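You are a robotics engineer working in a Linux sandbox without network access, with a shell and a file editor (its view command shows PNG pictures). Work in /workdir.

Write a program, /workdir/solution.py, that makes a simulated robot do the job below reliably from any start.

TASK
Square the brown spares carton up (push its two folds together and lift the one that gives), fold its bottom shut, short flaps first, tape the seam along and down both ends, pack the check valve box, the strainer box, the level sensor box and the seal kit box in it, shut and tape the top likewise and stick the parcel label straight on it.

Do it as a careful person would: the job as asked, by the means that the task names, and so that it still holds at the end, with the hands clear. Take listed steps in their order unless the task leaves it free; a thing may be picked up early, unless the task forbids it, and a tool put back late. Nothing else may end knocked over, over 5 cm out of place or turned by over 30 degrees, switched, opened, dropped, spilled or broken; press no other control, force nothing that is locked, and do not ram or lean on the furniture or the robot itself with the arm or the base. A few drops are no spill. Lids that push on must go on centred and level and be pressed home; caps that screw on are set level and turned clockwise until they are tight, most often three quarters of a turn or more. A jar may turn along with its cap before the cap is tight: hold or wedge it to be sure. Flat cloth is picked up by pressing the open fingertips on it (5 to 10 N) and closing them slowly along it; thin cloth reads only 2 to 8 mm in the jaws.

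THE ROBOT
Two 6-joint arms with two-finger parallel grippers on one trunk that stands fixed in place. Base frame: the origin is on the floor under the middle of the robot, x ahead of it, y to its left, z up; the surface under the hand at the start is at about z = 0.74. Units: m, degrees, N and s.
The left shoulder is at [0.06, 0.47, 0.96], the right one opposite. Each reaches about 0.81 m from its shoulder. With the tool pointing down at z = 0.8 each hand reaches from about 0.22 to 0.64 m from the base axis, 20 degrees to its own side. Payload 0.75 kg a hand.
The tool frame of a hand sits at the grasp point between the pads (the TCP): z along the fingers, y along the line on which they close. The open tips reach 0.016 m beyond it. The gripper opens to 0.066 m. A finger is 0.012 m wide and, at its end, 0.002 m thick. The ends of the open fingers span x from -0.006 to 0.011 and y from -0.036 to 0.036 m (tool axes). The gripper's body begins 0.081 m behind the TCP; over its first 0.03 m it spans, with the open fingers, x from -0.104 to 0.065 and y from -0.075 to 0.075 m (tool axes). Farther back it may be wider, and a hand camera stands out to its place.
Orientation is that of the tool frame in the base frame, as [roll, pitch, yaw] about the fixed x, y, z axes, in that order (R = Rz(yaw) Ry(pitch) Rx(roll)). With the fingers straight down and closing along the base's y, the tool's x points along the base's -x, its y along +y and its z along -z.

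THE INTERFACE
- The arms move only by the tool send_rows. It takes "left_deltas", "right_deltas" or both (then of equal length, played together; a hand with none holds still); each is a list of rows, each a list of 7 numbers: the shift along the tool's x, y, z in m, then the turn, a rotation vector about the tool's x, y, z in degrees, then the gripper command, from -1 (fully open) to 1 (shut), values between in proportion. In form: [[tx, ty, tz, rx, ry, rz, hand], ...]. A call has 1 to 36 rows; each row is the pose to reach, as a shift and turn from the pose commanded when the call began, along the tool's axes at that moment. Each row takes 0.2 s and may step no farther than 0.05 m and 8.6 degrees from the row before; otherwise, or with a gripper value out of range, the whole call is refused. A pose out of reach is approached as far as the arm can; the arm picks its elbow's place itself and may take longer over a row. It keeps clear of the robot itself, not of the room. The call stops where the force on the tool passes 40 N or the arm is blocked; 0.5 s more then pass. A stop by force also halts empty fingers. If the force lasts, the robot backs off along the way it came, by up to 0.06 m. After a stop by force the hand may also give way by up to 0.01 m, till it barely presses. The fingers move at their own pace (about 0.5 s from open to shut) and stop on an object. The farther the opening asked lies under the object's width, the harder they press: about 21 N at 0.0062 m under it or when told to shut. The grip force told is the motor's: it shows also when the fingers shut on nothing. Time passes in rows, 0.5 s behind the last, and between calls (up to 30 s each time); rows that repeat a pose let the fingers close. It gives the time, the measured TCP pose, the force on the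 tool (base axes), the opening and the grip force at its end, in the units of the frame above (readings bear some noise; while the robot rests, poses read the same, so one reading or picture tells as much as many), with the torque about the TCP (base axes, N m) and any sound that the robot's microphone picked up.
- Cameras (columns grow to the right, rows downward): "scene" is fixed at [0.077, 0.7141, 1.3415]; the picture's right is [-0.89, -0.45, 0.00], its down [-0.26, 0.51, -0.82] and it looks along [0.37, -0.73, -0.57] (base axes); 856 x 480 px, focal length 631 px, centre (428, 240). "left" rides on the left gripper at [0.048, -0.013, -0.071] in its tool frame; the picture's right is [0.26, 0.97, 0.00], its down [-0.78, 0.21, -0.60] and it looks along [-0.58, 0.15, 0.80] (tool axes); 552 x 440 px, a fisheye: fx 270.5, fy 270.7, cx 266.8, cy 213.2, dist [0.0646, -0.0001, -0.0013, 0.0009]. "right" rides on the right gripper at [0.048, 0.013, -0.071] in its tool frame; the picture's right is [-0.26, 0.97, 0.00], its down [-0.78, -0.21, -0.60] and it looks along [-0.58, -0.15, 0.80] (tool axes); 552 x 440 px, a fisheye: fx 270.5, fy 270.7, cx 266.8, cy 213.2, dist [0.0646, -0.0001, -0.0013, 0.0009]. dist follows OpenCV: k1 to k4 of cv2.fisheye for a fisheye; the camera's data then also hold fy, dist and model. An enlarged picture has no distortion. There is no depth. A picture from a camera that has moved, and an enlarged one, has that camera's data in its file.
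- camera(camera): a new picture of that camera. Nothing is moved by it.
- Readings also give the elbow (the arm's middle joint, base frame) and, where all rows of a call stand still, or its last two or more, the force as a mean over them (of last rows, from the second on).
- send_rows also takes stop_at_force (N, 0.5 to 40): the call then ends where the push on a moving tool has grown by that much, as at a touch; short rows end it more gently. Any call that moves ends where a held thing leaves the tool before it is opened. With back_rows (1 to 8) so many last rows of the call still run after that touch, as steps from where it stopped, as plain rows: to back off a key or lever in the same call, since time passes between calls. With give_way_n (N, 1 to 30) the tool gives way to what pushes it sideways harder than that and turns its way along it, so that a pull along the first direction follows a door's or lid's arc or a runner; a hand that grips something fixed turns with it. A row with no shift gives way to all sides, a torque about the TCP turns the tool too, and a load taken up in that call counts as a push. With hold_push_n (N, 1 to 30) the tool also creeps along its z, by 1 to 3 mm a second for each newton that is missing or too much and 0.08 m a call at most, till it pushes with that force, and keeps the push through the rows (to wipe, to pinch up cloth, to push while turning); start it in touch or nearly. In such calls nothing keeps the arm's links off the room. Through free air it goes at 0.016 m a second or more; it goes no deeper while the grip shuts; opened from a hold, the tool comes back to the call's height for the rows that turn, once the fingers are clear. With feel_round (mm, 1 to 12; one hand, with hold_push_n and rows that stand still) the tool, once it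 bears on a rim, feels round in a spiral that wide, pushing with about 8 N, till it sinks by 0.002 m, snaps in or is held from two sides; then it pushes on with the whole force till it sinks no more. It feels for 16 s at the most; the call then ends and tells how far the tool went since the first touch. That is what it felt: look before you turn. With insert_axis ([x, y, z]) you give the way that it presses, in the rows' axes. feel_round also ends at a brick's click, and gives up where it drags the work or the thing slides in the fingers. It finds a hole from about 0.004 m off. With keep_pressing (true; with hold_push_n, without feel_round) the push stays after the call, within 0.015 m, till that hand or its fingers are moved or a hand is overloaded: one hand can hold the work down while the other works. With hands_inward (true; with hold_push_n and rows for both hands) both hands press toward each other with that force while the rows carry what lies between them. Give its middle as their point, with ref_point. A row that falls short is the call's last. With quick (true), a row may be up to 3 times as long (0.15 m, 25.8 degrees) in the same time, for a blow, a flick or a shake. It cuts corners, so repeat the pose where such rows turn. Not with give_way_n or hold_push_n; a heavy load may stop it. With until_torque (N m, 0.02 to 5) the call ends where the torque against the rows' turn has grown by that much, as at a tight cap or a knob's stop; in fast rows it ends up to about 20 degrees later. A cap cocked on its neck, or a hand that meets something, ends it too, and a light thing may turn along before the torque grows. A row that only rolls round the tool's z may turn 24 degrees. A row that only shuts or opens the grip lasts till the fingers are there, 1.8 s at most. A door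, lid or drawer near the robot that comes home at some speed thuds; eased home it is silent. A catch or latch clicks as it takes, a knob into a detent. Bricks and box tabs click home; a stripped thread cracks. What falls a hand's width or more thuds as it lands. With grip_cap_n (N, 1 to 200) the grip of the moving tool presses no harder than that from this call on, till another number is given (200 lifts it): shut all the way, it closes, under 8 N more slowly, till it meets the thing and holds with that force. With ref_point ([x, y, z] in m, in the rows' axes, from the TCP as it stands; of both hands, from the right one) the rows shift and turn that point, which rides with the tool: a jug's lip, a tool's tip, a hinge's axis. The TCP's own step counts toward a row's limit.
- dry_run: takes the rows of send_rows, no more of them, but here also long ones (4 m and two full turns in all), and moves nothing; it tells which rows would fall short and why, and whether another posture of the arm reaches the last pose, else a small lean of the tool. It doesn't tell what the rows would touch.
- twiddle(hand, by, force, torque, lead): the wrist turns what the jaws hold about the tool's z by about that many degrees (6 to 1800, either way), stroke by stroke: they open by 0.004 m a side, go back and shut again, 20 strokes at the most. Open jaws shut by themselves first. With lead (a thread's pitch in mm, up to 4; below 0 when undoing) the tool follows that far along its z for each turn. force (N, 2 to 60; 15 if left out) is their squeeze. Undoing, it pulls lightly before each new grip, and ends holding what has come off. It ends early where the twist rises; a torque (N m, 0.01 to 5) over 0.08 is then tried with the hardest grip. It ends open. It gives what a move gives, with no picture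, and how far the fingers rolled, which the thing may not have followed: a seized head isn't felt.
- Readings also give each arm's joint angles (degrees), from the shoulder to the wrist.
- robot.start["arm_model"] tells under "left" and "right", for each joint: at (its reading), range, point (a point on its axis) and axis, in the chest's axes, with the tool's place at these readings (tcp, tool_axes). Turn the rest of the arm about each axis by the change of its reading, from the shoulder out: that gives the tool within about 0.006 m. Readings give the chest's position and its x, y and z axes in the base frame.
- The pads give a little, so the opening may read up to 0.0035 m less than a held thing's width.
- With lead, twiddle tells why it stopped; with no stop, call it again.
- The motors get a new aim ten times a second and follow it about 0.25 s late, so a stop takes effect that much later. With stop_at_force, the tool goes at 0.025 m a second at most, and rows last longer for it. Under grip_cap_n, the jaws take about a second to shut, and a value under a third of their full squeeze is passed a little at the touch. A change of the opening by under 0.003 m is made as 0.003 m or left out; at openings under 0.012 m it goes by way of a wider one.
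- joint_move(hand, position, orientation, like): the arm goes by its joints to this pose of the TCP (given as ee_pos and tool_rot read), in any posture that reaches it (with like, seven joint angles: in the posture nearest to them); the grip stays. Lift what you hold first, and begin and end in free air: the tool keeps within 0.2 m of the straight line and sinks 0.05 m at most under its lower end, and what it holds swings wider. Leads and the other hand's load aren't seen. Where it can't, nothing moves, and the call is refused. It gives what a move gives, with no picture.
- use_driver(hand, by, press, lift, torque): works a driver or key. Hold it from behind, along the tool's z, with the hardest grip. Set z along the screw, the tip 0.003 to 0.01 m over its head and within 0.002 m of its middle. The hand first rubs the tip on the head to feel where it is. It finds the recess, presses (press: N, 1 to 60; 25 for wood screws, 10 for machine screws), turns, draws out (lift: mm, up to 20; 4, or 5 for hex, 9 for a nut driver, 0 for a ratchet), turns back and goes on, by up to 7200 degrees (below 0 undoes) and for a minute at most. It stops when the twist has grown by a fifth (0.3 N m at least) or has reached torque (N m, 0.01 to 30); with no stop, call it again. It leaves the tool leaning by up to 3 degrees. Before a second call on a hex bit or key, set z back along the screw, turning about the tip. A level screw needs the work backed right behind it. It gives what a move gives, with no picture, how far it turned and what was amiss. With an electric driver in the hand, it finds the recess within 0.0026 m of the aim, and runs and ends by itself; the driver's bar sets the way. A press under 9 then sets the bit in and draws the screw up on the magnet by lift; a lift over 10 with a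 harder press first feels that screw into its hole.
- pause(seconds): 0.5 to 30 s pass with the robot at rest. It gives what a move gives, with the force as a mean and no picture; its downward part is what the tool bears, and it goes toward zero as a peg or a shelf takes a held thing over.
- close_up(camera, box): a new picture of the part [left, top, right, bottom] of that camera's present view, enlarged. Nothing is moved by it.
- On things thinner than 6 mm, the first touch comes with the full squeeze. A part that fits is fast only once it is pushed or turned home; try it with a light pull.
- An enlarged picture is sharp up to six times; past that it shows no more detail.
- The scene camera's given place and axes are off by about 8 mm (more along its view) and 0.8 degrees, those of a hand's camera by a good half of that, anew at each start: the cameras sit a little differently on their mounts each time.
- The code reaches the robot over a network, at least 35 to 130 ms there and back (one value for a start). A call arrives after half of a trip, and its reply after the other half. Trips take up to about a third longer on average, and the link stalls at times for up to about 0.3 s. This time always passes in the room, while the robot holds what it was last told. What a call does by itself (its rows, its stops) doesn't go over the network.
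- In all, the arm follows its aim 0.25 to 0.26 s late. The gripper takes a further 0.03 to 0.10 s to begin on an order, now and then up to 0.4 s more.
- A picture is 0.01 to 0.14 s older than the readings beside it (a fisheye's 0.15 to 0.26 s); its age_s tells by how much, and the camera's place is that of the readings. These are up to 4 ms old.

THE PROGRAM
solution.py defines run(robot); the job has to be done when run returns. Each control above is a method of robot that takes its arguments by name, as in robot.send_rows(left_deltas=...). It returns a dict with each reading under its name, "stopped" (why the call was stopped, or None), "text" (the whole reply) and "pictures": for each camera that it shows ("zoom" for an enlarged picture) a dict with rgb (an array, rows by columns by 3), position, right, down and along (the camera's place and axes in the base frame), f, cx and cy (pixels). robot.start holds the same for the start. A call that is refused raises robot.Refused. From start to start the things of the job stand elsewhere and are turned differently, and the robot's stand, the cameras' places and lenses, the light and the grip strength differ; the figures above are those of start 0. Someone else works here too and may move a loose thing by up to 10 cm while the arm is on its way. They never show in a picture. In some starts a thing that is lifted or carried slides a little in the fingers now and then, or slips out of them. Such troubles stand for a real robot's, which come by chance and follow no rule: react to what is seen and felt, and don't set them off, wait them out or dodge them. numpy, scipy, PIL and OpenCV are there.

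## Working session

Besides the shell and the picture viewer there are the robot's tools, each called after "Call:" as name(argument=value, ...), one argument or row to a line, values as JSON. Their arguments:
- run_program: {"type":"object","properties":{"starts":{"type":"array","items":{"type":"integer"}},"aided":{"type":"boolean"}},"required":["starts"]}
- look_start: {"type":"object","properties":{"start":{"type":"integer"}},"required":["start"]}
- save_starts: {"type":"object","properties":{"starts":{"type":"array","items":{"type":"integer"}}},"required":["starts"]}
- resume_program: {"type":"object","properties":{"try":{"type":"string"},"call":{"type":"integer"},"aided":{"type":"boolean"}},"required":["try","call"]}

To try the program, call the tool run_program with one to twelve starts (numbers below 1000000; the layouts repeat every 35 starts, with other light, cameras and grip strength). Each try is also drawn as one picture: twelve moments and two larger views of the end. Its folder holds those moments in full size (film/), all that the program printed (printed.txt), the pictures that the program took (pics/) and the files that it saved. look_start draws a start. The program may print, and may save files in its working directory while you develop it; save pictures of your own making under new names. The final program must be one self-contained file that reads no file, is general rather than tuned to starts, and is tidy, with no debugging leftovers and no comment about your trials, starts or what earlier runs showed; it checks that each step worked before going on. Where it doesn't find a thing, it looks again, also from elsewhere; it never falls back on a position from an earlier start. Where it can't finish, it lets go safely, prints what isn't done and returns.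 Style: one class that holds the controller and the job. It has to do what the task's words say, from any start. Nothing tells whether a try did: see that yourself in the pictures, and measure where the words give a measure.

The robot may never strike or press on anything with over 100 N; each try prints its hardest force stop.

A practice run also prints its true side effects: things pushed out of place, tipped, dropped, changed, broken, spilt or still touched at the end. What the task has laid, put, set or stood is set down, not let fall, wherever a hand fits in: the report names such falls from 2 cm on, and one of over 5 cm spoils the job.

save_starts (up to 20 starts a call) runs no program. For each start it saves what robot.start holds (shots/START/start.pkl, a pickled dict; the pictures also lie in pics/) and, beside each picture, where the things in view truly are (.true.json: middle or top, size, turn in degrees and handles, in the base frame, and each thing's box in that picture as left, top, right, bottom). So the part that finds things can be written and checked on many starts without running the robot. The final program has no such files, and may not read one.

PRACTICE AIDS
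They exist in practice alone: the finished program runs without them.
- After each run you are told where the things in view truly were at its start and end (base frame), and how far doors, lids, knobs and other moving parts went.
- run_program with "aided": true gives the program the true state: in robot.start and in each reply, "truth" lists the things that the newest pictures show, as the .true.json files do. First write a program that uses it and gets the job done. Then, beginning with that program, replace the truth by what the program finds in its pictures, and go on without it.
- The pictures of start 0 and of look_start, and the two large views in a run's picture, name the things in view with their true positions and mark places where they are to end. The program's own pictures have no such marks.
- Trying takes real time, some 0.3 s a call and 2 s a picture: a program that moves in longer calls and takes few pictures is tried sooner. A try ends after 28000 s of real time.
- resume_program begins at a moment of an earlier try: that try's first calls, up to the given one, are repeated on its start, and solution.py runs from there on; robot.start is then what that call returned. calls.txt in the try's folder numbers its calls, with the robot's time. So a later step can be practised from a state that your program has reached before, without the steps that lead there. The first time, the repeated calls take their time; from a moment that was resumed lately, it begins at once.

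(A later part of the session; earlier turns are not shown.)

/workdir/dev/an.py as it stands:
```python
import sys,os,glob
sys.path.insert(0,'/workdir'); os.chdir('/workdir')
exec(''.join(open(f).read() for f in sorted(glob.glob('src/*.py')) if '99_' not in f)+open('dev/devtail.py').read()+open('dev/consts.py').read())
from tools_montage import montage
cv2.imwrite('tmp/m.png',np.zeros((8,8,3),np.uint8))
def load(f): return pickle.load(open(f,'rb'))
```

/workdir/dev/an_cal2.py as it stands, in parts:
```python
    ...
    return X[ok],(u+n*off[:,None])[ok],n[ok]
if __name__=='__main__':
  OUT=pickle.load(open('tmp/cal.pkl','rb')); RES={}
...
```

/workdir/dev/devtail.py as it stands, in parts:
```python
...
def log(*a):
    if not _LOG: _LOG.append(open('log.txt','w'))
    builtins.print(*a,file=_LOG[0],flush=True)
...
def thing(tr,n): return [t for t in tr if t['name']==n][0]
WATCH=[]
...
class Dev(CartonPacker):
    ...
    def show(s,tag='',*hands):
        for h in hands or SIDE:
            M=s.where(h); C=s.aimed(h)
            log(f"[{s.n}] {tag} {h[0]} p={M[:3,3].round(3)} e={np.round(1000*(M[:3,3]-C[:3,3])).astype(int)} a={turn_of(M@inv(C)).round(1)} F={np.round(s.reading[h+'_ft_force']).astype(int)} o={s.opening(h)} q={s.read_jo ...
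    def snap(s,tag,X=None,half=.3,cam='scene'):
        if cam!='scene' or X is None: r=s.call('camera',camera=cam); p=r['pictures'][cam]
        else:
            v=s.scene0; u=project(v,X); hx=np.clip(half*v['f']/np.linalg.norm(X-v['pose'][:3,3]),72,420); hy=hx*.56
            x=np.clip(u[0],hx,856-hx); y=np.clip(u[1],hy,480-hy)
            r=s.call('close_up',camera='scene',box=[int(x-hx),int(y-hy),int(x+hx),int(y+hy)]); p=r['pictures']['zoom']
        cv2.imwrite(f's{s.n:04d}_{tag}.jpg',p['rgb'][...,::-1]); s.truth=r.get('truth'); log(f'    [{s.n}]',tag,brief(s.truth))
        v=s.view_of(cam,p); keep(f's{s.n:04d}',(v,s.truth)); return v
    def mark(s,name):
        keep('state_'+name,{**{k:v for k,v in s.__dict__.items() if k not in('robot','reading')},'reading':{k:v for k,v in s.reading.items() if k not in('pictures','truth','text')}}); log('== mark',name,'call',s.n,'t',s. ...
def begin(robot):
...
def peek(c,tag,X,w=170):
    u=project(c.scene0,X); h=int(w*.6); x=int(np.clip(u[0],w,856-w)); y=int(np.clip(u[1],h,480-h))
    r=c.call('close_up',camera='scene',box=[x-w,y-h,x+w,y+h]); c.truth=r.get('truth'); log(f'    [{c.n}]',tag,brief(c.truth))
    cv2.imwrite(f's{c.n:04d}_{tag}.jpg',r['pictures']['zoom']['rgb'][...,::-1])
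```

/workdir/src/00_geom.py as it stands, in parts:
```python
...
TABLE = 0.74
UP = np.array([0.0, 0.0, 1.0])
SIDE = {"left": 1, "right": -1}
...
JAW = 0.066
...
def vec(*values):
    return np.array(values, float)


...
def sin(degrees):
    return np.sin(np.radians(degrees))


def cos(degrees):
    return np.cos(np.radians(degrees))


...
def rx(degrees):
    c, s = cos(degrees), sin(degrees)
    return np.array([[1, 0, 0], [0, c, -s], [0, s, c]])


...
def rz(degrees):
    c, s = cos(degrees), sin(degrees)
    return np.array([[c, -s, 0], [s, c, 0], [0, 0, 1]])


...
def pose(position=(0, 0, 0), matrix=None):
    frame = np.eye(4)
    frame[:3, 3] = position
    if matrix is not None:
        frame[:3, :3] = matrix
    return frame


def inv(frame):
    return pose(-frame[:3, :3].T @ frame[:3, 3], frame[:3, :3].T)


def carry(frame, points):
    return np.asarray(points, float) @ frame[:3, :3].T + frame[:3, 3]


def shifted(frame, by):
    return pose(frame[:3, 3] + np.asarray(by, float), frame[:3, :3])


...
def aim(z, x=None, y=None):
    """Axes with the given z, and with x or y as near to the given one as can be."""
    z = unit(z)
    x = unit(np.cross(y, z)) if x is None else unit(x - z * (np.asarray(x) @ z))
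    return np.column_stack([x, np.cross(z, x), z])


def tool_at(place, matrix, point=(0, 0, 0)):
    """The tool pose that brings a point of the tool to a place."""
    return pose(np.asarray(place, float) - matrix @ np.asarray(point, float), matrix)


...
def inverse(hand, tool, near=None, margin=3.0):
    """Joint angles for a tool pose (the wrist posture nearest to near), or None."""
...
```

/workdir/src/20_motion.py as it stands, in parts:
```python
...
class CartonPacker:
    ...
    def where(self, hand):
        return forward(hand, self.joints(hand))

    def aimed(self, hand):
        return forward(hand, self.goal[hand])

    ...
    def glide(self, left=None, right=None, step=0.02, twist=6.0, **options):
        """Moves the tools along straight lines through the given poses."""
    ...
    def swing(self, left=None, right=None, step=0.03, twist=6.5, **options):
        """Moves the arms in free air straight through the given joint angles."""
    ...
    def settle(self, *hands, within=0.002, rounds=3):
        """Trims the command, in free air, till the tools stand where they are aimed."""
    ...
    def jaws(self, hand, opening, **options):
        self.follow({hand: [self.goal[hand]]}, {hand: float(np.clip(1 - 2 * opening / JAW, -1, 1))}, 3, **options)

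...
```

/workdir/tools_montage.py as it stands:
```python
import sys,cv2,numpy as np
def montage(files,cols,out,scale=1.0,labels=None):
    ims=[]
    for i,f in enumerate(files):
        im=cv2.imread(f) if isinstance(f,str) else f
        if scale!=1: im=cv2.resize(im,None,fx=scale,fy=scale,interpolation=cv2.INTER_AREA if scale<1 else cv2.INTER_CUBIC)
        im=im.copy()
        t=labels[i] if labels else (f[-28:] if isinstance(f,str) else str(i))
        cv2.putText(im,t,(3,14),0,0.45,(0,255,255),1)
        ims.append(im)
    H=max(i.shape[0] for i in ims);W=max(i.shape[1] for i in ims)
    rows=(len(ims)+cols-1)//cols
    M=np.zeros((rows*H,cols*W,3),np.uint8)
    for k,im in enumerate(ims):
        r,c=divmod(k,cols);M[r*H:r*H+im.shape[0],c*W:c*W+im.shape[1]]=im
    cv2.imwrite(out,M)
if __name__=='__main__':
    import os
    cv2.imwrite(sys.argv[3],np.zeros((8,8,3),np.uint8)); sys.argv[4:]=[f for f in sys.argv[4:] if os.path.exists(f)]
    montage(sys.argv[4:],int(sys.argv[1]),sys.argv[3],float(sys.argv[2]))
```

Call:
resume_program(
  try="013_start14",
  call=14,
  aided=true,
)

```text
start 14: the program ran to its end; ended at 43 s after 8 calls; force stops 1, the hardest at 40 N; side effects: pk carton left is still touched; picture: runs/014_start14/film.png
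truly, at the start (base frame, m): brown spares carton middle [0.417, -0.181, 0.742], turned -88.0 degrees; check valve box middle [0.47, 0.027, 0.757], turned -165.0 degrees; brown spares carton inside top [0.375, -0.183, 0.818], turned -88.0 degrees; strainer box middle [0.405, 0.126, 0.76], turned 55.0 degrees; level sensor box middle [0.302, 0.059, 0.755], turned 96.0 degrees; seal kit box middle [0.488, 0.253, 0.754], turned 151.0 degrees; parcel label middle [0.577, 0.062, 0.815], turned -93.0 degrees; brown spares carton left bottom flap middle [0.333, -0.149, 0.748], turned to 0.0 degrees (shut 90.0, open 0.0); brown spares carton left wall middle [0.415, -0.146, 0.748], turned to 2.0 degrees (shut 90.0, open 0.0); brown spares carton front bottom flap middle [0.33, -0.185, 0.742], turned to 0.0 degrees (shut 90.0, open 0.0); brown spares carton left top flap middle [0.498, -0.143, 0.748], turned to 0.0 degrees (shut 90.0, open 0.0); brown spares carton front top flap middle [0.503, -0.178, 0.742], turned to 0.0 degrees (shut 90.0, open 0.0); brown spares carton back bottom flap middle [0.336, -0.334, 0.751], turned to 0.0 degrees (shut 90.0, open 0.0); brown spares carton back wall middle [0.422, -0.331, 0.751], turned to 178.0 degrees (shut 90.0, open 0.0); brown spares carton back top flap middle [0.508, -0.328, 0.751], turned to 0.0 degrees (shut 90.0, open 0.0); label feeder middle [0.603, 0.061, 0.777], turned -93.0 degrees
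truly, at the end (base frame, m): brown spares carton middle [0.424, -0.181, 0.742], turned -88.0 degrees; check valve box middle [0.471, 0.027, 0.757], turned -165.0 degrees; brown spares carton inside top [0.381, -0.182, 0.818], turned -88.0 degrees; strainer box middle [0.405, 0.126, 0.76], turned 55.0 degrees; level sensor box middle [0.302, 0.059, 0.755], turned 96.0 degrees; seal kit box middle [0.488, 0.253, 0.754], turned 151.0 degrees; parcel label middle [0.577, 0.062, 0.815], turned -93.0 degrees; brown spares carton left wall middle [0.422, -0.134, 0.784], turned to 31.5 degrees (shut 90.0, open 0.0); brown spares carton left bottom flap middle [0.339, -0.137, 0.784], turned to 0.0 degrees (shut 90.0, open 0.0); brown spares carton left top flap middle [0.504, -0.13, 0.784], turned to 0.0 degrees (shut 90.0, open 0.0); brown spares carton front bottom flap middle [0.337, -0.184, 0.742], turned to 0.0 degrees (shut 90.0, open 0.0); brown spares carton front top flap middle [0.51, -0.177, 0.742], turned to 0.1 degrees (shut 90.0, open 0.0); brown spares carton right wall middle [0.43, -0.356, 0.781], turned to 31.4 degrees (shut 90.0, open 0.0); brown spares carton back wall middle [0.428, -0.308, 0.824], turned to 148.6 degrees (shut 90.0, open 0.0); brown spares carton right bottom flap middle [0.348, -0.358, 0.781], turned to -0.0 degrees (shut 90.0, open 0.0); brown spares carton right top flap middle [0.513, -0.352, 0.781], turned to -0.0 degrees (shut 90.0, open 0.0)
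truly, parts that move: brown spares carton left bottom flap turns from 90 (shut) to 0 (open) degrees: 0 at the start, 0 to 0 on the way, 0 at the end; brown spares carton left wall turns from 90 (shut) to 0 (open) degrees: 2 at the start, 2 to 90 on the way, 31.5 at the end; brown spares carton front bottom flap turns from 90 (shut) to 0 (open) degrees: 0 at the start, 0 to 0 on the way, 0 at the end; brown spares carton left top flap turns from 90 (shut) to 0 (open) degrees: 0 at the start, 0 to 0 on the way, 0 at the end; brown spares carton front top flap turns from 90 (shut) to 0 (open) degrees: 0 at the start, 0 to 0.1 on the way, 0.1 at the end; brown spares carton back bottom flap turns from 90 (shut) to 0 (open) degrees: 0 at the start, 0 to 0 on the way, 0 at the end; brown spares carton back wall turns from 90 (shut) to 0 (open) degrees: 178 at the start, 90 to 178 on the way, 148.6 at the end; brown spares carton back top flap turns from 90 (shut) to 0 (open) degrees: 0 at the start, 0 to 0 on the way, 0 at the end
```

```bash
cd /workdir; D=$(./last); echo $D; cat $D/log.txt; python3 tools_montage.py 4 0.55 tmp/m.png $D/s*.jpg
```

```text
/workdir/runs/014_start14
[15] 60 l p=[ 0.42  -0.057  0.752] e=[ 3  3 -1] a=[ 0.2 -0.1  0.3] F=[2 0 0] o=0.0004 q=[48 57 66 48 36 17]
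[15] 60 r p=[ 0.432 -0.382  0.877] e=[ 2 -5  4] a=[-0.3 -0.7 -0.2] F=[13 -5 -7] o=0.0029 q=[-12  24 112  57  74 -46]
    [16] 60 C=[0.424, -0.179, 0.743] yaw -88.0 tilt 0 bbf=0 bw=123 fbf=0 lbf=0 ltf=0 lw=57 rbf=-0 rtf=-0 rw=57
[17] 90 l p=[ 0.42  -0.057  0.752] e=[ 3  3 -1] a=[0.1 0.1 0.4] F=[2 2 1] o=0.0008 q=[48 57 66 48 36 17]
[17] 90 r p=[ 0.429 -0.306  0.899] e=[ 2 -3  6] a=[-0.6 -0.9 -0.1] F=[ 2 -4  5] o=0.0036 q=[ -4  26 114  74  79 -52]
    [18] 90 C=[0.422, -0.18, 0.744] yaw -89.0 tilt 0 bw=90 fbf=0 ftf=0 lbf=0 ltf=0 lw=90 rbf=-0 rtf=-0 rw=90
== mark sq call 18 t 22.5 wall 22
[19] free l p=[ 0.417 -0.059  0.752] e=[1 1 0] a=[0.  0.1 0.1] F=[0 1 0] o=0.0012 q=[48 57 66 48 36 17]
[19] free r p=[ 0.434 -0.462  0.891] e=[1 1 7] a=[ 0.2 -0.3 -0.1] F=[-11   7   4] o=0.0032 q=[-26  34 103  58  95 -53]
    [20] free C=[0.424, -0.18, 0.742] yaw -88.0 tilt 0 bw=148 fbf=0 ftf=0 lbf=0 ltf=0 lw=32 rbf=-0 rtf=-0 rw=32
    [22] free15 C=[0.424, -0.181, 0.742] yaw -88.0 tilt 0 bw=149 fbf=0 ftf=0 lbf=0 ltf=0 lw=32 rbf=-0 rtf=-0 rw=31
== mark free call 22 t 43.2 wall 43
```

View /workdir/tmp/m.png

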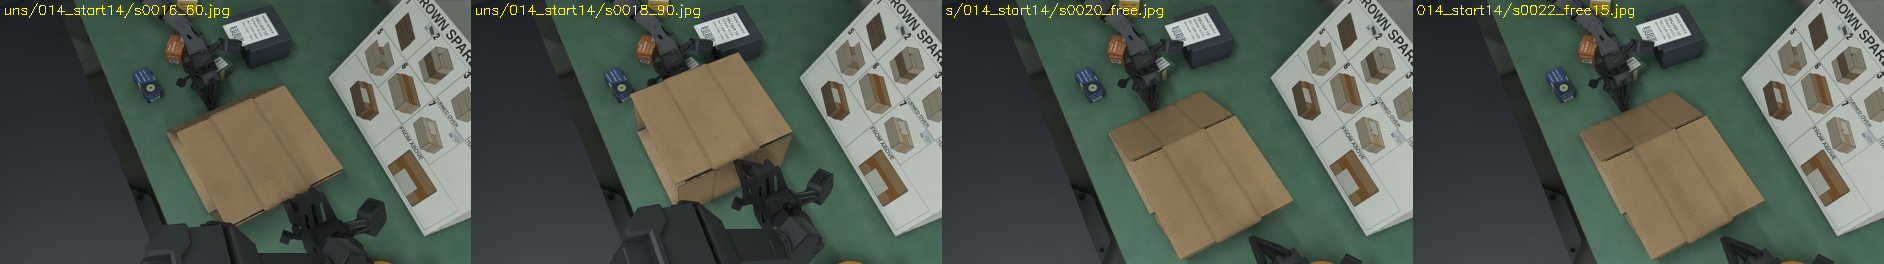

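```bash
cd /workdir
cat > dev/x3.py <<'E'
WATCH[:]=['gun','tape']
ROLLER=vec(.1415,-.0505,0)
def gun_at(P,s,lean):
    u=-UP*cos(lean)-s*sin(lean); w=np.cross(UP,s)
    return tool_at(P,np.column_stack([u,np.cross(w,u),w]),ROLLER)
def gun(c,p,sd):
    c.swing(PARK,inverse('right',pose((.42,-.55,1.0),aim(vec(-.3,0,-1),vec(-1,0,0)))),rest=1); c.snap('g',cam='right')
    t=thing(c.truth,'blue tape gun'); G=pose((*t['centre'][:2],.769),rz(t['yaw'])); u,v=G[:3,0],G[:3,1]
    R=aim(u*cos(p)-UP*sin(p),-u); T=pose(carry(G,(-.052,-.017,-.006)),R); log(inverse('right',T))
    c.swing(right=inverse('right',shifted(T,(0,0,.09))),rest=1); c.settle('right'); c.show('pre','right'); c.snap('pre',cam='right')
    c.glide(right=T,step=.01,rest=1); c.settle('right'); c.show('at','right'); c.jaws('right',0); c.show('shut','right'); c.snap('shut',cam='right')
    t=thing(c.truth,'blue tape gun'); G=pose((*t['centre'][:2],.769),rz(t['yaw'])); grip=inv(G)@c.where('right')
    c.load['right']=(.4,carry(inv(grip),(.02,0,0)))
    c.glide(right=shifted(T,(0,0,.2)),step=.015,rest=2); c.show('lift','right'); c.snap('lift',cam='right')
    t=thing(c.truth0,'brown spares carton'); M=carry(pose((*t['centre'][:2],TABLE),rz(t['yaw'])),(.1,0,0)); s=vec(cos(sd),sin(sd),0)
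    at=lambda d,z,l: gun_at(M+s*d+UP*(z+.012+.011),s,l)@grip
    c.swing(right=inverse('right',at(-.07,.08,0),c.goal['right']),rest=1); c.settle('right'); c.show('hang','right'); c.snap('hang',cam='right'); peek(c,'hang',M+UP*.05)
    w=np.cross(UP,s)
    c.swing(left=inverse('left',tool_at(M+vec(0,.22,.1),aim(vec(0.1,-1,-.0),-UP))),rest=1)
    def both(tag):
        c.show(tag,'right'); peek(c,tag,M,110); c.snap(tag,cam='left')
    both('ready'); c.mark('ready')
    c.glide(right=at(-.07,-.008,0),step=.008,rest=1); both('press')
    c.glide(right=at(-.02,-.008,0),step=.006,rest=1); both('p1')
    c.glide(right=at(.05,-.008,0),step=.006,rest=1); both('p2')
    c.glide(right=at(.05,-.005,-40),twist=3,rest=1); both('l40')
    c.glide(right=at(.06,.005,-62),twist=2,rest=1); both('l62')
    c.glide(right=at(.09,.01,-62),step=.004,rest=1); both('pull')
    c.glide(right=at(.09,.08,-30),step=.008,rest=1); both('up')
    log([t for t in c.truth if 'carton' not in t['name'] and 'box' not in t['name']])
def square(c):
    t=thing(c.truth0,'brown spares carton'); C=pose((*t['centre'][:2],TABLE),rz(t['yaw'])); ex,ey=C[:3,0],C[:3,1]; mid=carry(C,(.0,0,.08))
    def chisel(hand,x,z,a):
        s=SIDE[hand]; R=aim(s*ex*sin(a)-UP*cos(a),-ey)
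        up=np.sign(R[2,1])
        return tool_at(carry(C,(x,0,z)),R,(0,up*.002,.016))
    L=lambda x,z,a=40: chisel('left',x,z,a); R=lambda x,z,a=40: chisel('right',x,z,a)
    arc=lambda a,r=.143: R(.11+r*cos(a),.0035+r*sin(a),40+max(0,a-30)*.5)
    c.swing(inverse('left',L(-.135,.12)),inverse('right',R(.285,.12)),grips={'left':.9,'right':.9})
    c.glide(L(-.13,.02),R(.28,.02),rest=1); c.settle('left','right')
    c.glide(L(-.122,.0025),R(.272,.0087),step=.006,rest=1); c.settle('left','right',within=.001); c.show('down')
    c.glide(L(-.107,.0025),R(.25,.0087),step=.004,rest=1); c.show('touch')
    c.glide(right=[arc(a,.138) for a in range(4,21,2)],rest=1); c.show('lift'); peek(c,'lift',mid)
    c.glide(right=[arc(a) for a in range(22,61,4)]+[arc(a,.146) for a in range(62,91,4)],rest=1); c.show(90); peek(c,'90',mid,250)
    c.mark('sq')
    # left: up along the wall, then open
    c.glide(left=[L(-.122,.01),L(-.122,.06,60),L(-.122,.09,80)],rest=1); peek(c,'leftup',mid,250)
    c.jaws('left',JAW); c.glide(left=L(-.109,.09,85),step=.005,rest=1); peek(c,'leftin',mid,250)
    c.glide(right=R(.112,.09,85),step=.008,rest=1); peek(c,'rightdown',mid,250)
    c.jaws('right',JAW); c.glide(L(-.104,.09,88),R(.104,.09,88),step=.003,rest=1); c.show('squeeze'); peek(c,'squeeze',mid,250)
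    c.mark('held')
    A=pose(carry(C,(0,0,.078)),C[:3,:3]); hl,hr=inv(A)@c.aimed('left'),inv(A)@c.aimed('right')
    way=[shifted(A,(0,0,.1))]+[shifted(A,(0,0,.1))@pose(matrix=rx(-a)) for a in (30,60,90)]
    c.glide([w@hl for w in way],[w@hr for w in way],step=.01,twist=5,rest=1); c.show('turned'); peek(c,'turned',mid+UP*.06,250)
    B=shifted(way[-1],(0,0,-.1+.1235-.078))
    c.glide(B@hl,B@hr,step=.006,rest=1); c.show('set'); peek(c,'set',mid+UP*.04,250)
    c.mark('set')
    c.glide(shifted(B@hl,-ex*.06),shifted(B@hr,ex*.06),step=.006,rest=1); peek(c,'free',mid+UP*.04,250)
    c.mark('free')
def run(robot):
    c=begin(robot)
    if c.which==14: square(c)
    else: gun(c,*{22:(70,180),30:(90,170)}[c.which])
E
./mk dev/x3.py
```

```text
(no output)
```

Call:
run_program(
  starts=[14,22,30],
  aided=true,
)

```text
start 14: the program ran to its end; ended at 47 s after 29 calls; force stops 2, the hardest at 40 N; side effects: pk strainer is still touched; picture: runs/015_start14/film.png
truly, at the start (base frame, m): brown spares carton middle [0.417, -0.181, 0.742], turned -88.0 degrees; check valve box middle [0.47, 0.027, 0.757], turned -165.0 degrees; brown spares carton inside top [0.375, -0.183, 0.818], turned -88.0 degrees; strainer box middle [0.405, 0.126, 0.76], turned 55.0 degrees; level sensor box middle [0.302, 0.059, 0.755], turned 96.0 degrees; seal kit box middle [0.488, 0.253, 0.754], turned 151.0 degrees; parcel label middle [0.577, 0.062, 0.815], turned -93.0 degrees; brown spares carton left bottom flap middle [0.333, -0.149, 0.748], turned to 0.0 degrees (shut 90.0, open 0.0); brown spares carton left wall middle [0.415, -0.146, 0.748], turned to 2.0 degrees (shut 90.0, open 0.0); brown spares carton front bottom flap middle [0.33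, -0.185, 0.742], turned to 0.0 degrees (shut 90.0, open 0.0); brown spares carton left top flap middle [0.498, -0.143, 0.748], turned to 0.0 degrees (shut 90.0, open 0.0); brown spares carton front top flap middle [0.503, -0.178, 0.742], turned to 0.0 degrees (shut 90.0, open 0.0); brown spares carton back bottom flap middle [0.336, -0.334, 0.751], turned to 0.0 degrees (shut 90.0, open 0.0); brown spares carton back wall middle [0.422, -0.331, 0.751], turned to 178.0 degrees (shut 90.0, open 0.0); brown spares carton back top flap middle [0.508, -0.328, 0.751], turned to 0.0 degrees (shut 90.0, open 0.0); label feeder middle [0.603, 0.061, 0.777], turned -93.0 degrees
truly, at the end (base frame, m): brown spares carton middle [0.426, -0.117, 0.742], turned -89.0 degrees; check valve box middle [0.475, 0.03, 0.757], turned -167.0 degrees; brown spares carton inside top [0.384, -0.118, 0.819], turned -89.0 degrees; strainer box middle [0.405, 0.177, 0.76], turned 54.0 degrees; level sensor box middle [0.302, 0.059, 0.755], turned 96.0 degrees; seal kit box middle [0.488, 0.253, 0.754], turned 151.0 degrees; parcel label middle [0.577, 0.062, 0.815], turned -93.0 degrees; brown spares carton left wall middle [0.426, -0.066, 0.79], turned to 36.8 degrees (shut 90.0, open 0.0); brown spares carton right wall middle [0.43, -0.288, 0.787], turned to 36.8 degrees (shut 90.0, open 0.0); brown spares carton right top flap middle [0.512, -0.287, 0.787], turned to -0.0 degrees (shut 90.0, open 0.0); brown spares carton left bottom flap middle [0.343, -0.067, 0.79], turned to 0.0 degrees (shut 90.0, open 0.0); brown spares carton left top flap middle [0.508, -0.065, 0.79], turned to 0.0 degrees (shut 90.0, open 0.0); brown spares carton back wall middle [0.429, -0.237, 0.835], turned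 to 143.2 degrees (shut 90.0, open 0.0); brown spares carton back top flap middle [0.515, -0.236, 0.835], turned to 0.0 degrees (shut 90.0, open 0.0); brown spares carton right bottom flap middle [0.347, -0.29, 0.787], turned to -0.0 degrees (shut 90.0, open 0.0); brown spares carton back bottom flap middle [0.342, -0.239, 0.835], turned to 0.0 degrees (shut 90.0, open 0.0)
truly, parts that move: brown spares carton left bottom flap turns from 90 (shut) to 0 (open) degrees: 0 at the start, 0 to 0 on the way, 0 at the end; brown spares carton left wall turns from 90 (shut) to 0 (open) degrees: 2 at the start, 2 to 90.9 on the way, 36.8 at the end; brown spares carton front bottom flap turns from 90 (shut) to 0 (open) degrees: 0 at the start, 0 to 0 on the way, -0 at the end; brown spares carton left top flap turns from 90 (shut) to 0 (open) degrees: 0 at the start, 0 to 0 on the way, 0 at the end; brown spares carton front top flap turns from 90 (shut) to 0 (open) degrees: 0 at the start, 0 to 0 on the way, 0 at the end; brown spares carton back bottom flap turns from 90 (shut) to 0 (open) degrees: 0 at the start, 0 to 0 on the way, 0 at the end; brown spares carton back wall turns from 90 (shut) to 0 (open) degrees: 178 at the start, 89.1 to 178 on the way, 143.2 at the end; brown spares carton back top flap turns from 90 (shut) to 0 (open) degrees: 0 at the start, 0 to 0 on the way, 0 at the end

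start 22: the program crashed; ended at 0 s after 0 calls; force stops 0; side effects: none; picture: runs/015_start22/film.png
truly, at the start (base frame, m): brown spares carton middle [0.444, -0.166, 0.742], turned -89.0 degrees; check valve box middle [0.391, 0.05, 0.757], turned 105.0 degrees; brown spares carton inside top [0.402, -0.167, 0.818], turned -89.0 degrees; strainer box middle [0.503, 0.172, 0.76], turned -176.0 degrees; level sensor box middle [0.554, -0.001, 0.755], turned -164.0 degrees; seal kit box middle [0.383, 0.154, 0.754], turned -39.0 degrees; parcel label middle [0.639, 0.126, 0.815], turned -85.0 degrees; brown spares carton left bottom flap middle [0.361, -0.132, 0.748], turned to 0.0 degrees (shut 90.0, open 0.0); brown spares carton front bottom flap middle [0.357, -0.167, 0.742], turned to 0.0 degrees (shut 90.0, open 0.0); brown spares carton left wall middle [0.443, -0.131, 0.748], turned to 2.0 degrees (shut 90.0, open 0.0); brown spares carton back bottom flap middle [0.359, -0.317, 0.751], turned to 0.0 degrees (shut 90.0, open 0.0); brown spares carton back wall middle [0.445, -0.316, 0.751], turned to 178.0 degrees (shut 90.0, open 0.0); brown spares carton left top flap middle [0.526, -0.13, 0.748], turned to 0.0 degrees (shut 90.0, open 0.0); brown spares carton right bottom flap middle [0.363, -0.352, 0.744], turned to -0.0 degrees (shut 90.0, open 0.0); brown spares carton front top flap middle [0.53, -0.165, 0.742], turned to 0.0 degrees (shut 90.0, open 0.0); brown spares carton right wall middle [0.446, -0.351, 0.744], turned to 2.0 degrees (shut 90.0, open 0.0)
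truly, at the end (base frame, m): brown spares carton middle [0.444, -0.166, 0.742], turned -89.0 degrees; check valve box middle [0.391, 0.05, 0.757], turned 105.0 degrees; brown spares carton inside top [0.402, -0.167, 0.818], turned -89.0 degrees; strainer box middle [0.503, 0.172, 0.76], turned -176.0 degrees; level sensor box middle [0.554, -0.001, 0.755], turned -164.0 degrees; seal kit box middle [0.383, 0.154, 0.754], turned -39.0 degrees; parcel label middle [0.639, 0.126, 0.815], turned -85.0 degrees; brown spares carton left bottom flap middle [0.361, -0.132, 0.748], turned to 0.0 degrees (shut 90.0, open 0.0); brown spares carton front bottom flap middle [0.357, -0.167, 0.742], turned to 0.0 degrees (shut 90.0, open 0.0); brown spares carton left wall middle [0.443, -0.131, 0.748], turned to 2.0 degrees (shut 90.0, open 0.0); brown spares carton back bottom flap middle [0.359, -0.317, 0.751], turned to 0.0 degrees (shut 90.0, open 0.0); brown spares carton back wall middle [0.445, -0.316, 0.751], turned to 178.0 degrees (shut 90.0, open 0.0); brown spares carton left top flap middle [0.526, -0.13, 0.748], turned to 0.0 degrees (shut 90.0, open 0.0); brown spares carton right bottom flap middle [0.363, -0.352, 0.744], turned to -0.0 degrees (shut 90.0, open 0.0); brown spares carton front top flap middle [0.53, -0.165, 0.742], turned to 0.0 degrees (shut 90.0, open 0.0); brown spares carton right wall middle [0.446, -0.351, 0.744], turned to 2.0 degrees (shut 90.0, open 0.0)
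truly, parts that move: brown spares carton left bottom flap turns from 90 (shut) to 0 (open) degrees: 0 at the start, 0 to 0 on the way, 0 at the end; brown spares carton front bottom flap turns from 90 (shut) to 0 (open) degrees: 0 at the start, 0 to 0 on the way, 0 at the end; brown spares carton left wall turns from 90 (shut) to 0 (open) degrees: 2 at the start, 2 to 2 on the way, 2 at the end; brown spares carton back bottom flap turns from 90 (shut) to 0 (open) degrees: 0 at the start, 0 to 0 on the way, 0 at the end; brown spares carton back wall turns from 90 (shut) to 0 (open) degrees: 178 at the start, 178 to 178 on the way, 178 at the end; brown spares carton left top flap turns from 90 (shut) to 0 (open) degrees: 0 at the start, 0 to 0 on the way, 0 at the end; brown spares carton right bottom flap turns from 90 (shut) to 0 (open) degrees: -0 at the start, -0 to -0 on the way, -0 at the end; brown spares carton front top flap turns from 90 (shut) to 0 (open) degrees: 0 at the start, 0 to 0 on the way, 0 at the end
Traceback (most recent call last):
  File "solution.py", line 520, in run
    else: gun(c,*{22:(70,180),30:(90,170)}[c.which])
          ~~~^^^^^^^^^^^^^^^^^^^^^^^^^^^^^^^^^^^^^^^
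  File "solution.py", line 464, in gun
    c.swing(PARK,inverse('right',pose((.42,-.55,1.0),aim(vec(-.3,0,-1),vec(-1,0,0)))),rest=1); c.snap('g',cam='right')
            ^^^^
NameError: name 'PARK' is not defined

start 30: the program crashed; ended at 0 s after 0 calls; force stops 0; side effects: none; picture: runs/015_start30/film.png
truly, at the start (base frame, m): brown spares carton middle [0.46, -0.025, 0.742], turned -90.0 degrees; check valve box middle [0.597, 0.34, 0.757], turned -95.0 degrees; brown spares carton inside top [0.418, -0.025, 0.818], turned -90.0 degrees; strainer box middle [0.355, 0.339, 0.76], turned 125.0 degrees; level sensor box middle [0.454, 0.218, 0.755], turned -4.0 degrees; seal kit box middle [0.508, 0.321, 0.754], turned -29.0 degrees; parcel label middle [0.61, 0.23, 0.815], turned -90.0 degrees; brown spares carton front bottom flap middle [0.374, -0.025, 0.742], turned to 0.0 degrees (shut 90.0, open 0.0); brown spares carton left bottom flap middle [0.378, 0.01, 0.748], turned to 0.0 degrees (shut 90.0, open 0.0); brown spares carton back bottom flap middle [0.374, -0.175, 0.751], turned to 0.0 degrees (shut 90.0, open 0.0); brown spares carton left wall middle [0.46, 0.01, 0.748], turned to 2.0 degrees (shut 90.0, open 0.0); brown spares carton back wall middle [0.46, -0.175, 0.751], turned to 178.0 degrees (shut 90.0, open 0.0); brown spares carton left top flap middle [0.542, 0.01, 0.748], turned to 0.0 degrees (shut 90.0, open 0.0); brown spares carton front top flap middle [0.546, -0.025, 0.742], turned to 0.0 degrees (shut 90.0, open 0.0); brown spares carton back top flap middle [0.546, -0.175, 0.751], turned to 0.0 degrees (shut 90.0, open 0.0); label feeder middle [0.636, 0.23, 0.777], turned -90.0 degrees
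truly, at the end (base frame, m): brown spares carton middle [0.46, -0.025, 0.742], turned -90.0 degrees; check valve box middle [0.597, 0.34, 0.757], turned -95.0 degrees; brown spares carton inside top [0.418, -0.025, 0.818], turned -90.0 degrees; strainer box middle [0.355, 0.339, 0.76], turned 125.0 degrees; level sensor box middle [0.454, 0.218, 0.755], turned -4.0 degrees; seal kit box middle [0.508, 0.321, 0.754], turned -29.0 degrees; parcel label middle [0.61, 0.23, 0.815], turned -90.0 degrees; brown spares carton front bottom flap middle [0.374, -0.025, 0.742], turned to 0.0 degrees (shut 90.0, open 0.0); brown spares carton left bottom flap middle [0.378, 0.01, 0.748], turned to 0.0 degrees (shut 90.0, open 0.0); brown spares carton back bottom flap middle [0.374, -0.175, 0.751], turned to 0.0 degrees (shut 90.0, open 0.0); brown spares carton left wall middle [0.46, 0.01, 0.748], turned to 2.0 degrees (shut 90.0, open 0.0); brown spares carton back wall middle [0.46, -0.175, 0.751], turned to 178.0 degrees (shut 90.0, open 0.0); brown spares carton left top flap middle [0.542, 0.01, 0.748], turned to 0.0 degrees (shut 90.0, open 0.0); brown spares carton front top flap middle [0.546, -0.025, 0.742], turned to 0.0 degrees (shut 90.0, open 0.0); brown spares carton back top flap middle [0.546, -0.175, 0.751], turned to 0.0 degrees (shut 90.0, open 0.0); label feeder middle [0.636, 0.23, 0.777], turned -90.0 degrees
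truly, parts that move: brown spares carton front bottom flap turns from 90 (shut) to 0 (open) degrees: 0 at the start, 0 to 0 on the way, 0 at the end; brown spares carton left bottom flap turns from 90 (shut) to 0 (open) degrees: 0 at the start, 0 to 0 on the way, 0 at the end; brown spares carton back bottom flap turns from 90 (shut) to 0 (open) degrees: 0 at the start, 0 to 0 on the way, 0 at the end; brown spares carton left wall turns from 90 (shut) to 0 (open) degrees: 2 at the start, 2 to 2 on the way, 2 at the end; brown spares carton back wall turns from 90 (shut) to 0 (open) degrees: 178 at the start, 178 to 178 on the way, 178 at the end; brown spares carton left top flap turns from 90 (shut) to 0 (open) degrees: 0 at the start, 0 to 0 on the way, 0 at the end; brown spares carton front top flap turns from 90 (shut) to 0 (open) degrees: 0 at the start, 0 to 0 on the way, 0 at the end; brown spares carton back top flap turns from 90 (shut) to 0 (open) degrees: 0 at the start, 0 to 0 on the way, 0 at the end
Traceback (most recent call last):
  File "solution.py", line 520, in run
    else: gun(c,*{22:(70,180),30:(90,170)}[c.which])
          ~~~^^^^^^^^^^^^^^^^^^^^^^^^^^^^^^^^^^^^^^^
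  File "solution.py", line 464, in gun
    c.swing(PARK,inverse('right',pose((.42,-.55,1.0),aim(vec(-.3,0,-1),vec(-1,0,0)))),rest=1); c.snap('g',cam='right')
            ^^^^
NameError: name 'PARK' is not defined
```

```bash
cd /workdir; for s in 14 22 30; do D=runs/015_start$s; cut -c1-230 $D/log.txt | sed 's/[a-z]*f=-\?0 \?//g'; done; python3 tools_montage.py 4 0.55 tmp/m.png runs/015_start14/s*.jpg
```

```text
[8] down l p=[ 0.413 -0.049  0.755] e=[ 1 -2  2] a=[-0.4 -0.4  0. ] F=[ 3 -3  4] o=0.0042 q=[48 55 71 53 34 11]
[8] down r p=[ 0.427 -0.464  0.759] e=[ 0  0 -1] a=[-0.1  0.1  0. ] F=[ 2 -2  4] o=0.0032 q=[-19  37 110  46  61 -54]
[9] touch l p=[ 0.415 -0.057  0.753] e=[2 5 0] a=[0.4 0.  0.3] F=[-14  23  12] o=0.0029 q=[48 56 67 49 35 16]
[9] touch r p=[ 0.426 -0.449  0.756] e=[-1 -6 -4] a=[-0.4  0.2 -0.5] F=[ 12 -12  -8] o=0.0019 q=[-17  37 111  48  58 -53]
[10] lift l p=[ 0.415 -0.057  0.754] e=[2 5 0] a=[0.4 0.  0.3] F=[-13  22  12] o=0.0019 q=[48 56 67 49 35 16]
[10] lift r p=[ 0.427 -0.443  0.799] e=[  1 -11  -2] a=[-0.9 -0.5 -1.3] F=[ 11 -14  -9] o=0.0013 q=[-16  29 113  46  61 -48]
    [11] lift C=[0.419, -0.178, 0.748] yaw -88.0 tilt 3 bw=169 lw=11 
[12] 90 l p=[ 0.415 -0.058  0.754] e=[3 4 0] a=[0.3 0.1 0.3] F=[-8 17 10] o=0.0034 q=[48 57 67 49 35 16]
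[12] 90 r p=[ 0.425 -0.308  0.895] e=[ 3 -2  2] a=[-0.1 -0.4 -0.9] F=[ 4 -2  8] o=0.0043 q=[ -5  26 116  75  79 -53]
    [13] 90 C=[0.42, -0.182, 0.744] yaw -88.0 tilt 1 bw=89 lw=91 rw=91
== mark sq call 13 t 20.3 wall 20
    [15] leftup C=[0.42, -0.182, 0.742] yaw -88.0 tilt 0 bw=90 lw=90 rw=90
    [18] leftin C=[0.421, -0.181, 0.742] yaw -88.0 tilt 0 bw=91 lw=89 rw=89
STOP 19 stopped in row 5 (right hand): the force on the tool passed its limit at 40 N (the readings are from after the stop); the commanded pose is now the measured one
    [20] rightdown C=[0.422, -0.181, 0.742] yaw -88.0 tilt 0 bw=91 lw=89 rw=89
STOP 22 stopped in row 23 (right hand): the force on the tool passed its limit at 40 N (the readings are from after the stop); the commanded pose is now the measured one
[22] squeeze l p=[ 0.422 -0.049  0.829] e=[0 0 0] a=[0. 0. 0.] F=[ 3 -2 -1] o=0.0646 q=[ 42  58  83 127  63 -59]
[22] squeeze r p=[ 0.431 -0.314  0.857] e=[0 0 0] a=[0. 0. 0.] F=[ 0 -1 -1] o=0.066 q=[ -7  44 111  84  94 -68]
    [23] squeeze C=[0.428, -0.16, 0.742] yaw -89.0 tilt 0 bw=108 lw=72 rw=72
== mark held call 23 t 34.4 wall 38
[24] turned l p=[ 0.424 -0.049  0.924] e=[ 1  0 16] a=[-1.1 -1.3  0.2] F=[-3  2  5] o=0.0658 q=[ 40  47  84 120  63  40]
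[24] turned r p=[ 0.462 -0.312  0.917] e=[1 0 8] a=[-0.4 -0.9 -0.4] F=[-12   2   5] o=0.0657 q=[ -6  38 104  83  96  34]
    [25] turned C=[0.426, -0.117, 0.742] yaw -89.0 tilt 0 bw=143 lw=37 rw=37
[26] set l p=[ 0.425 -0.049  0.868] e=[ 2  0 14] a=[-0.6 -0.9 -0. ] F=[-10   9   7] o=0.0658 q=[ 40  54  81 122  65  36]
[26] set r p=[ 0.462 -0.312  0.863] e=[1 1 9] a=[ 0.1 -1.  -0. ] F=[-12   0   8] o=0.0657 q=[ -6  46 101  82  96  27]
    [27] set C=[0.426, -0.117, 0.742] yaw -89.0 tilt 0 bw=143 lw=37 rw=37
== mark set call 27 t 43.9 wall 47
    [29] free C=[0.426, -0.117, 0.742] yaw -89.0 tilt 0 bw=143 lw=37 rw=37
== mark free call 29 t 46.7 wall 49cut: runs/015_start22/log.txt: No such file or directory
cut: runs/015_start30/log.txt: No such file or directory
```

View /workdir/tmp/m.png

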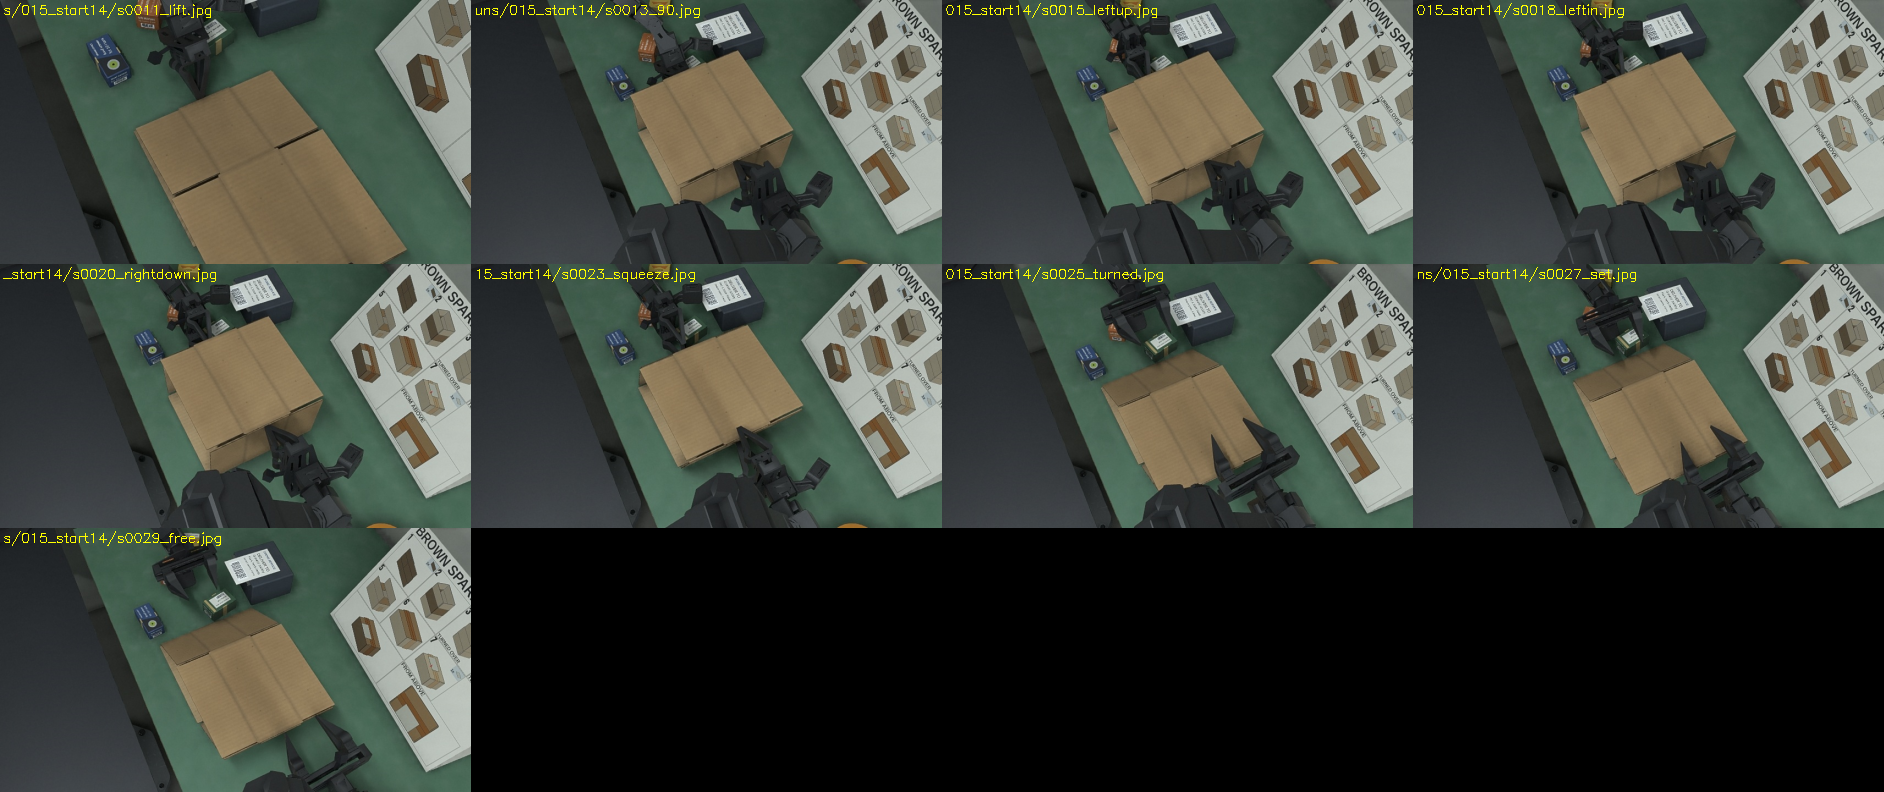

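```bash
cd /workdir
cat > dev/plot_lay.py <<'E'
exec(open('/workdir/dev/an.py').read())
import json
def things(k):
    out={}
    for f in glob.glob(f'shots/{k}/**/*.true.json',recursive=True):
        d=json.load(open(f)); d=d if isinstance(d,list) else d.get('things',d)
        for t in d: out[t['name']]=t
    return out
if __name__=='__main__':
    S=260; ims=[]
    for k in range(35):
        im=np.full((int(.8*S),int(1.3*S),3),255,np.uint8); P=lambda p:(int((.55-p[1])*S),int((.9-p[0])*S))
        def rect(c,yaw,x0,x1,y0,y1,col): cv2.polylines(im,[np.array([P(p) for p in carry(pose(c,rz(yaw)),[(x0,y0,0),(x1,y0,0),(x1,y1,0),(x0,y1,0)])])],True,col,1,cv2.LINE_AA)
        cv2.line(im,P((.18,.6)),P((.18,-.8)),(180,180,180)); cv2.line(im,P((0,0)),P((1,0)),(220,220,220)); cv2.line(im,P((.4,.6)),P((.4,-.8)),(220,220,220))
        for n,t in things(k).items():
            if n=='brown spares carton': rect(t['centre'],t['yaw'],-.11,.26,-.1235,.1235,(0,90,180))
            elif 'carton' in n and 'leaf' not in n: pass
            else:
                s=t.get('size'); col=(200,0,0) if 'gun' in n else (0,140,0) if 'box' in n else (0,0,0)
                if s: rect(t['centre'],t['yaw'],-s[0]/2,s[0]/2,-s[1]/2,s[1]/2,col)
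        cv2.putText(im,str(k),(4,16),0,.5,(0,0,255)); cv2.rectangle(im,(0,0),im.shape[1::-1],(0,0,0)); ims.append(im)
    ims.append(ims[0]*0); cv2.imwrite('tmp/m.png',np.vstack([np.hstack(ims[i:i+6]) for i in range(0,36,6)]))
E
timeout 100 python3 dev/plot_lay.py
```

```text
(no output)
```

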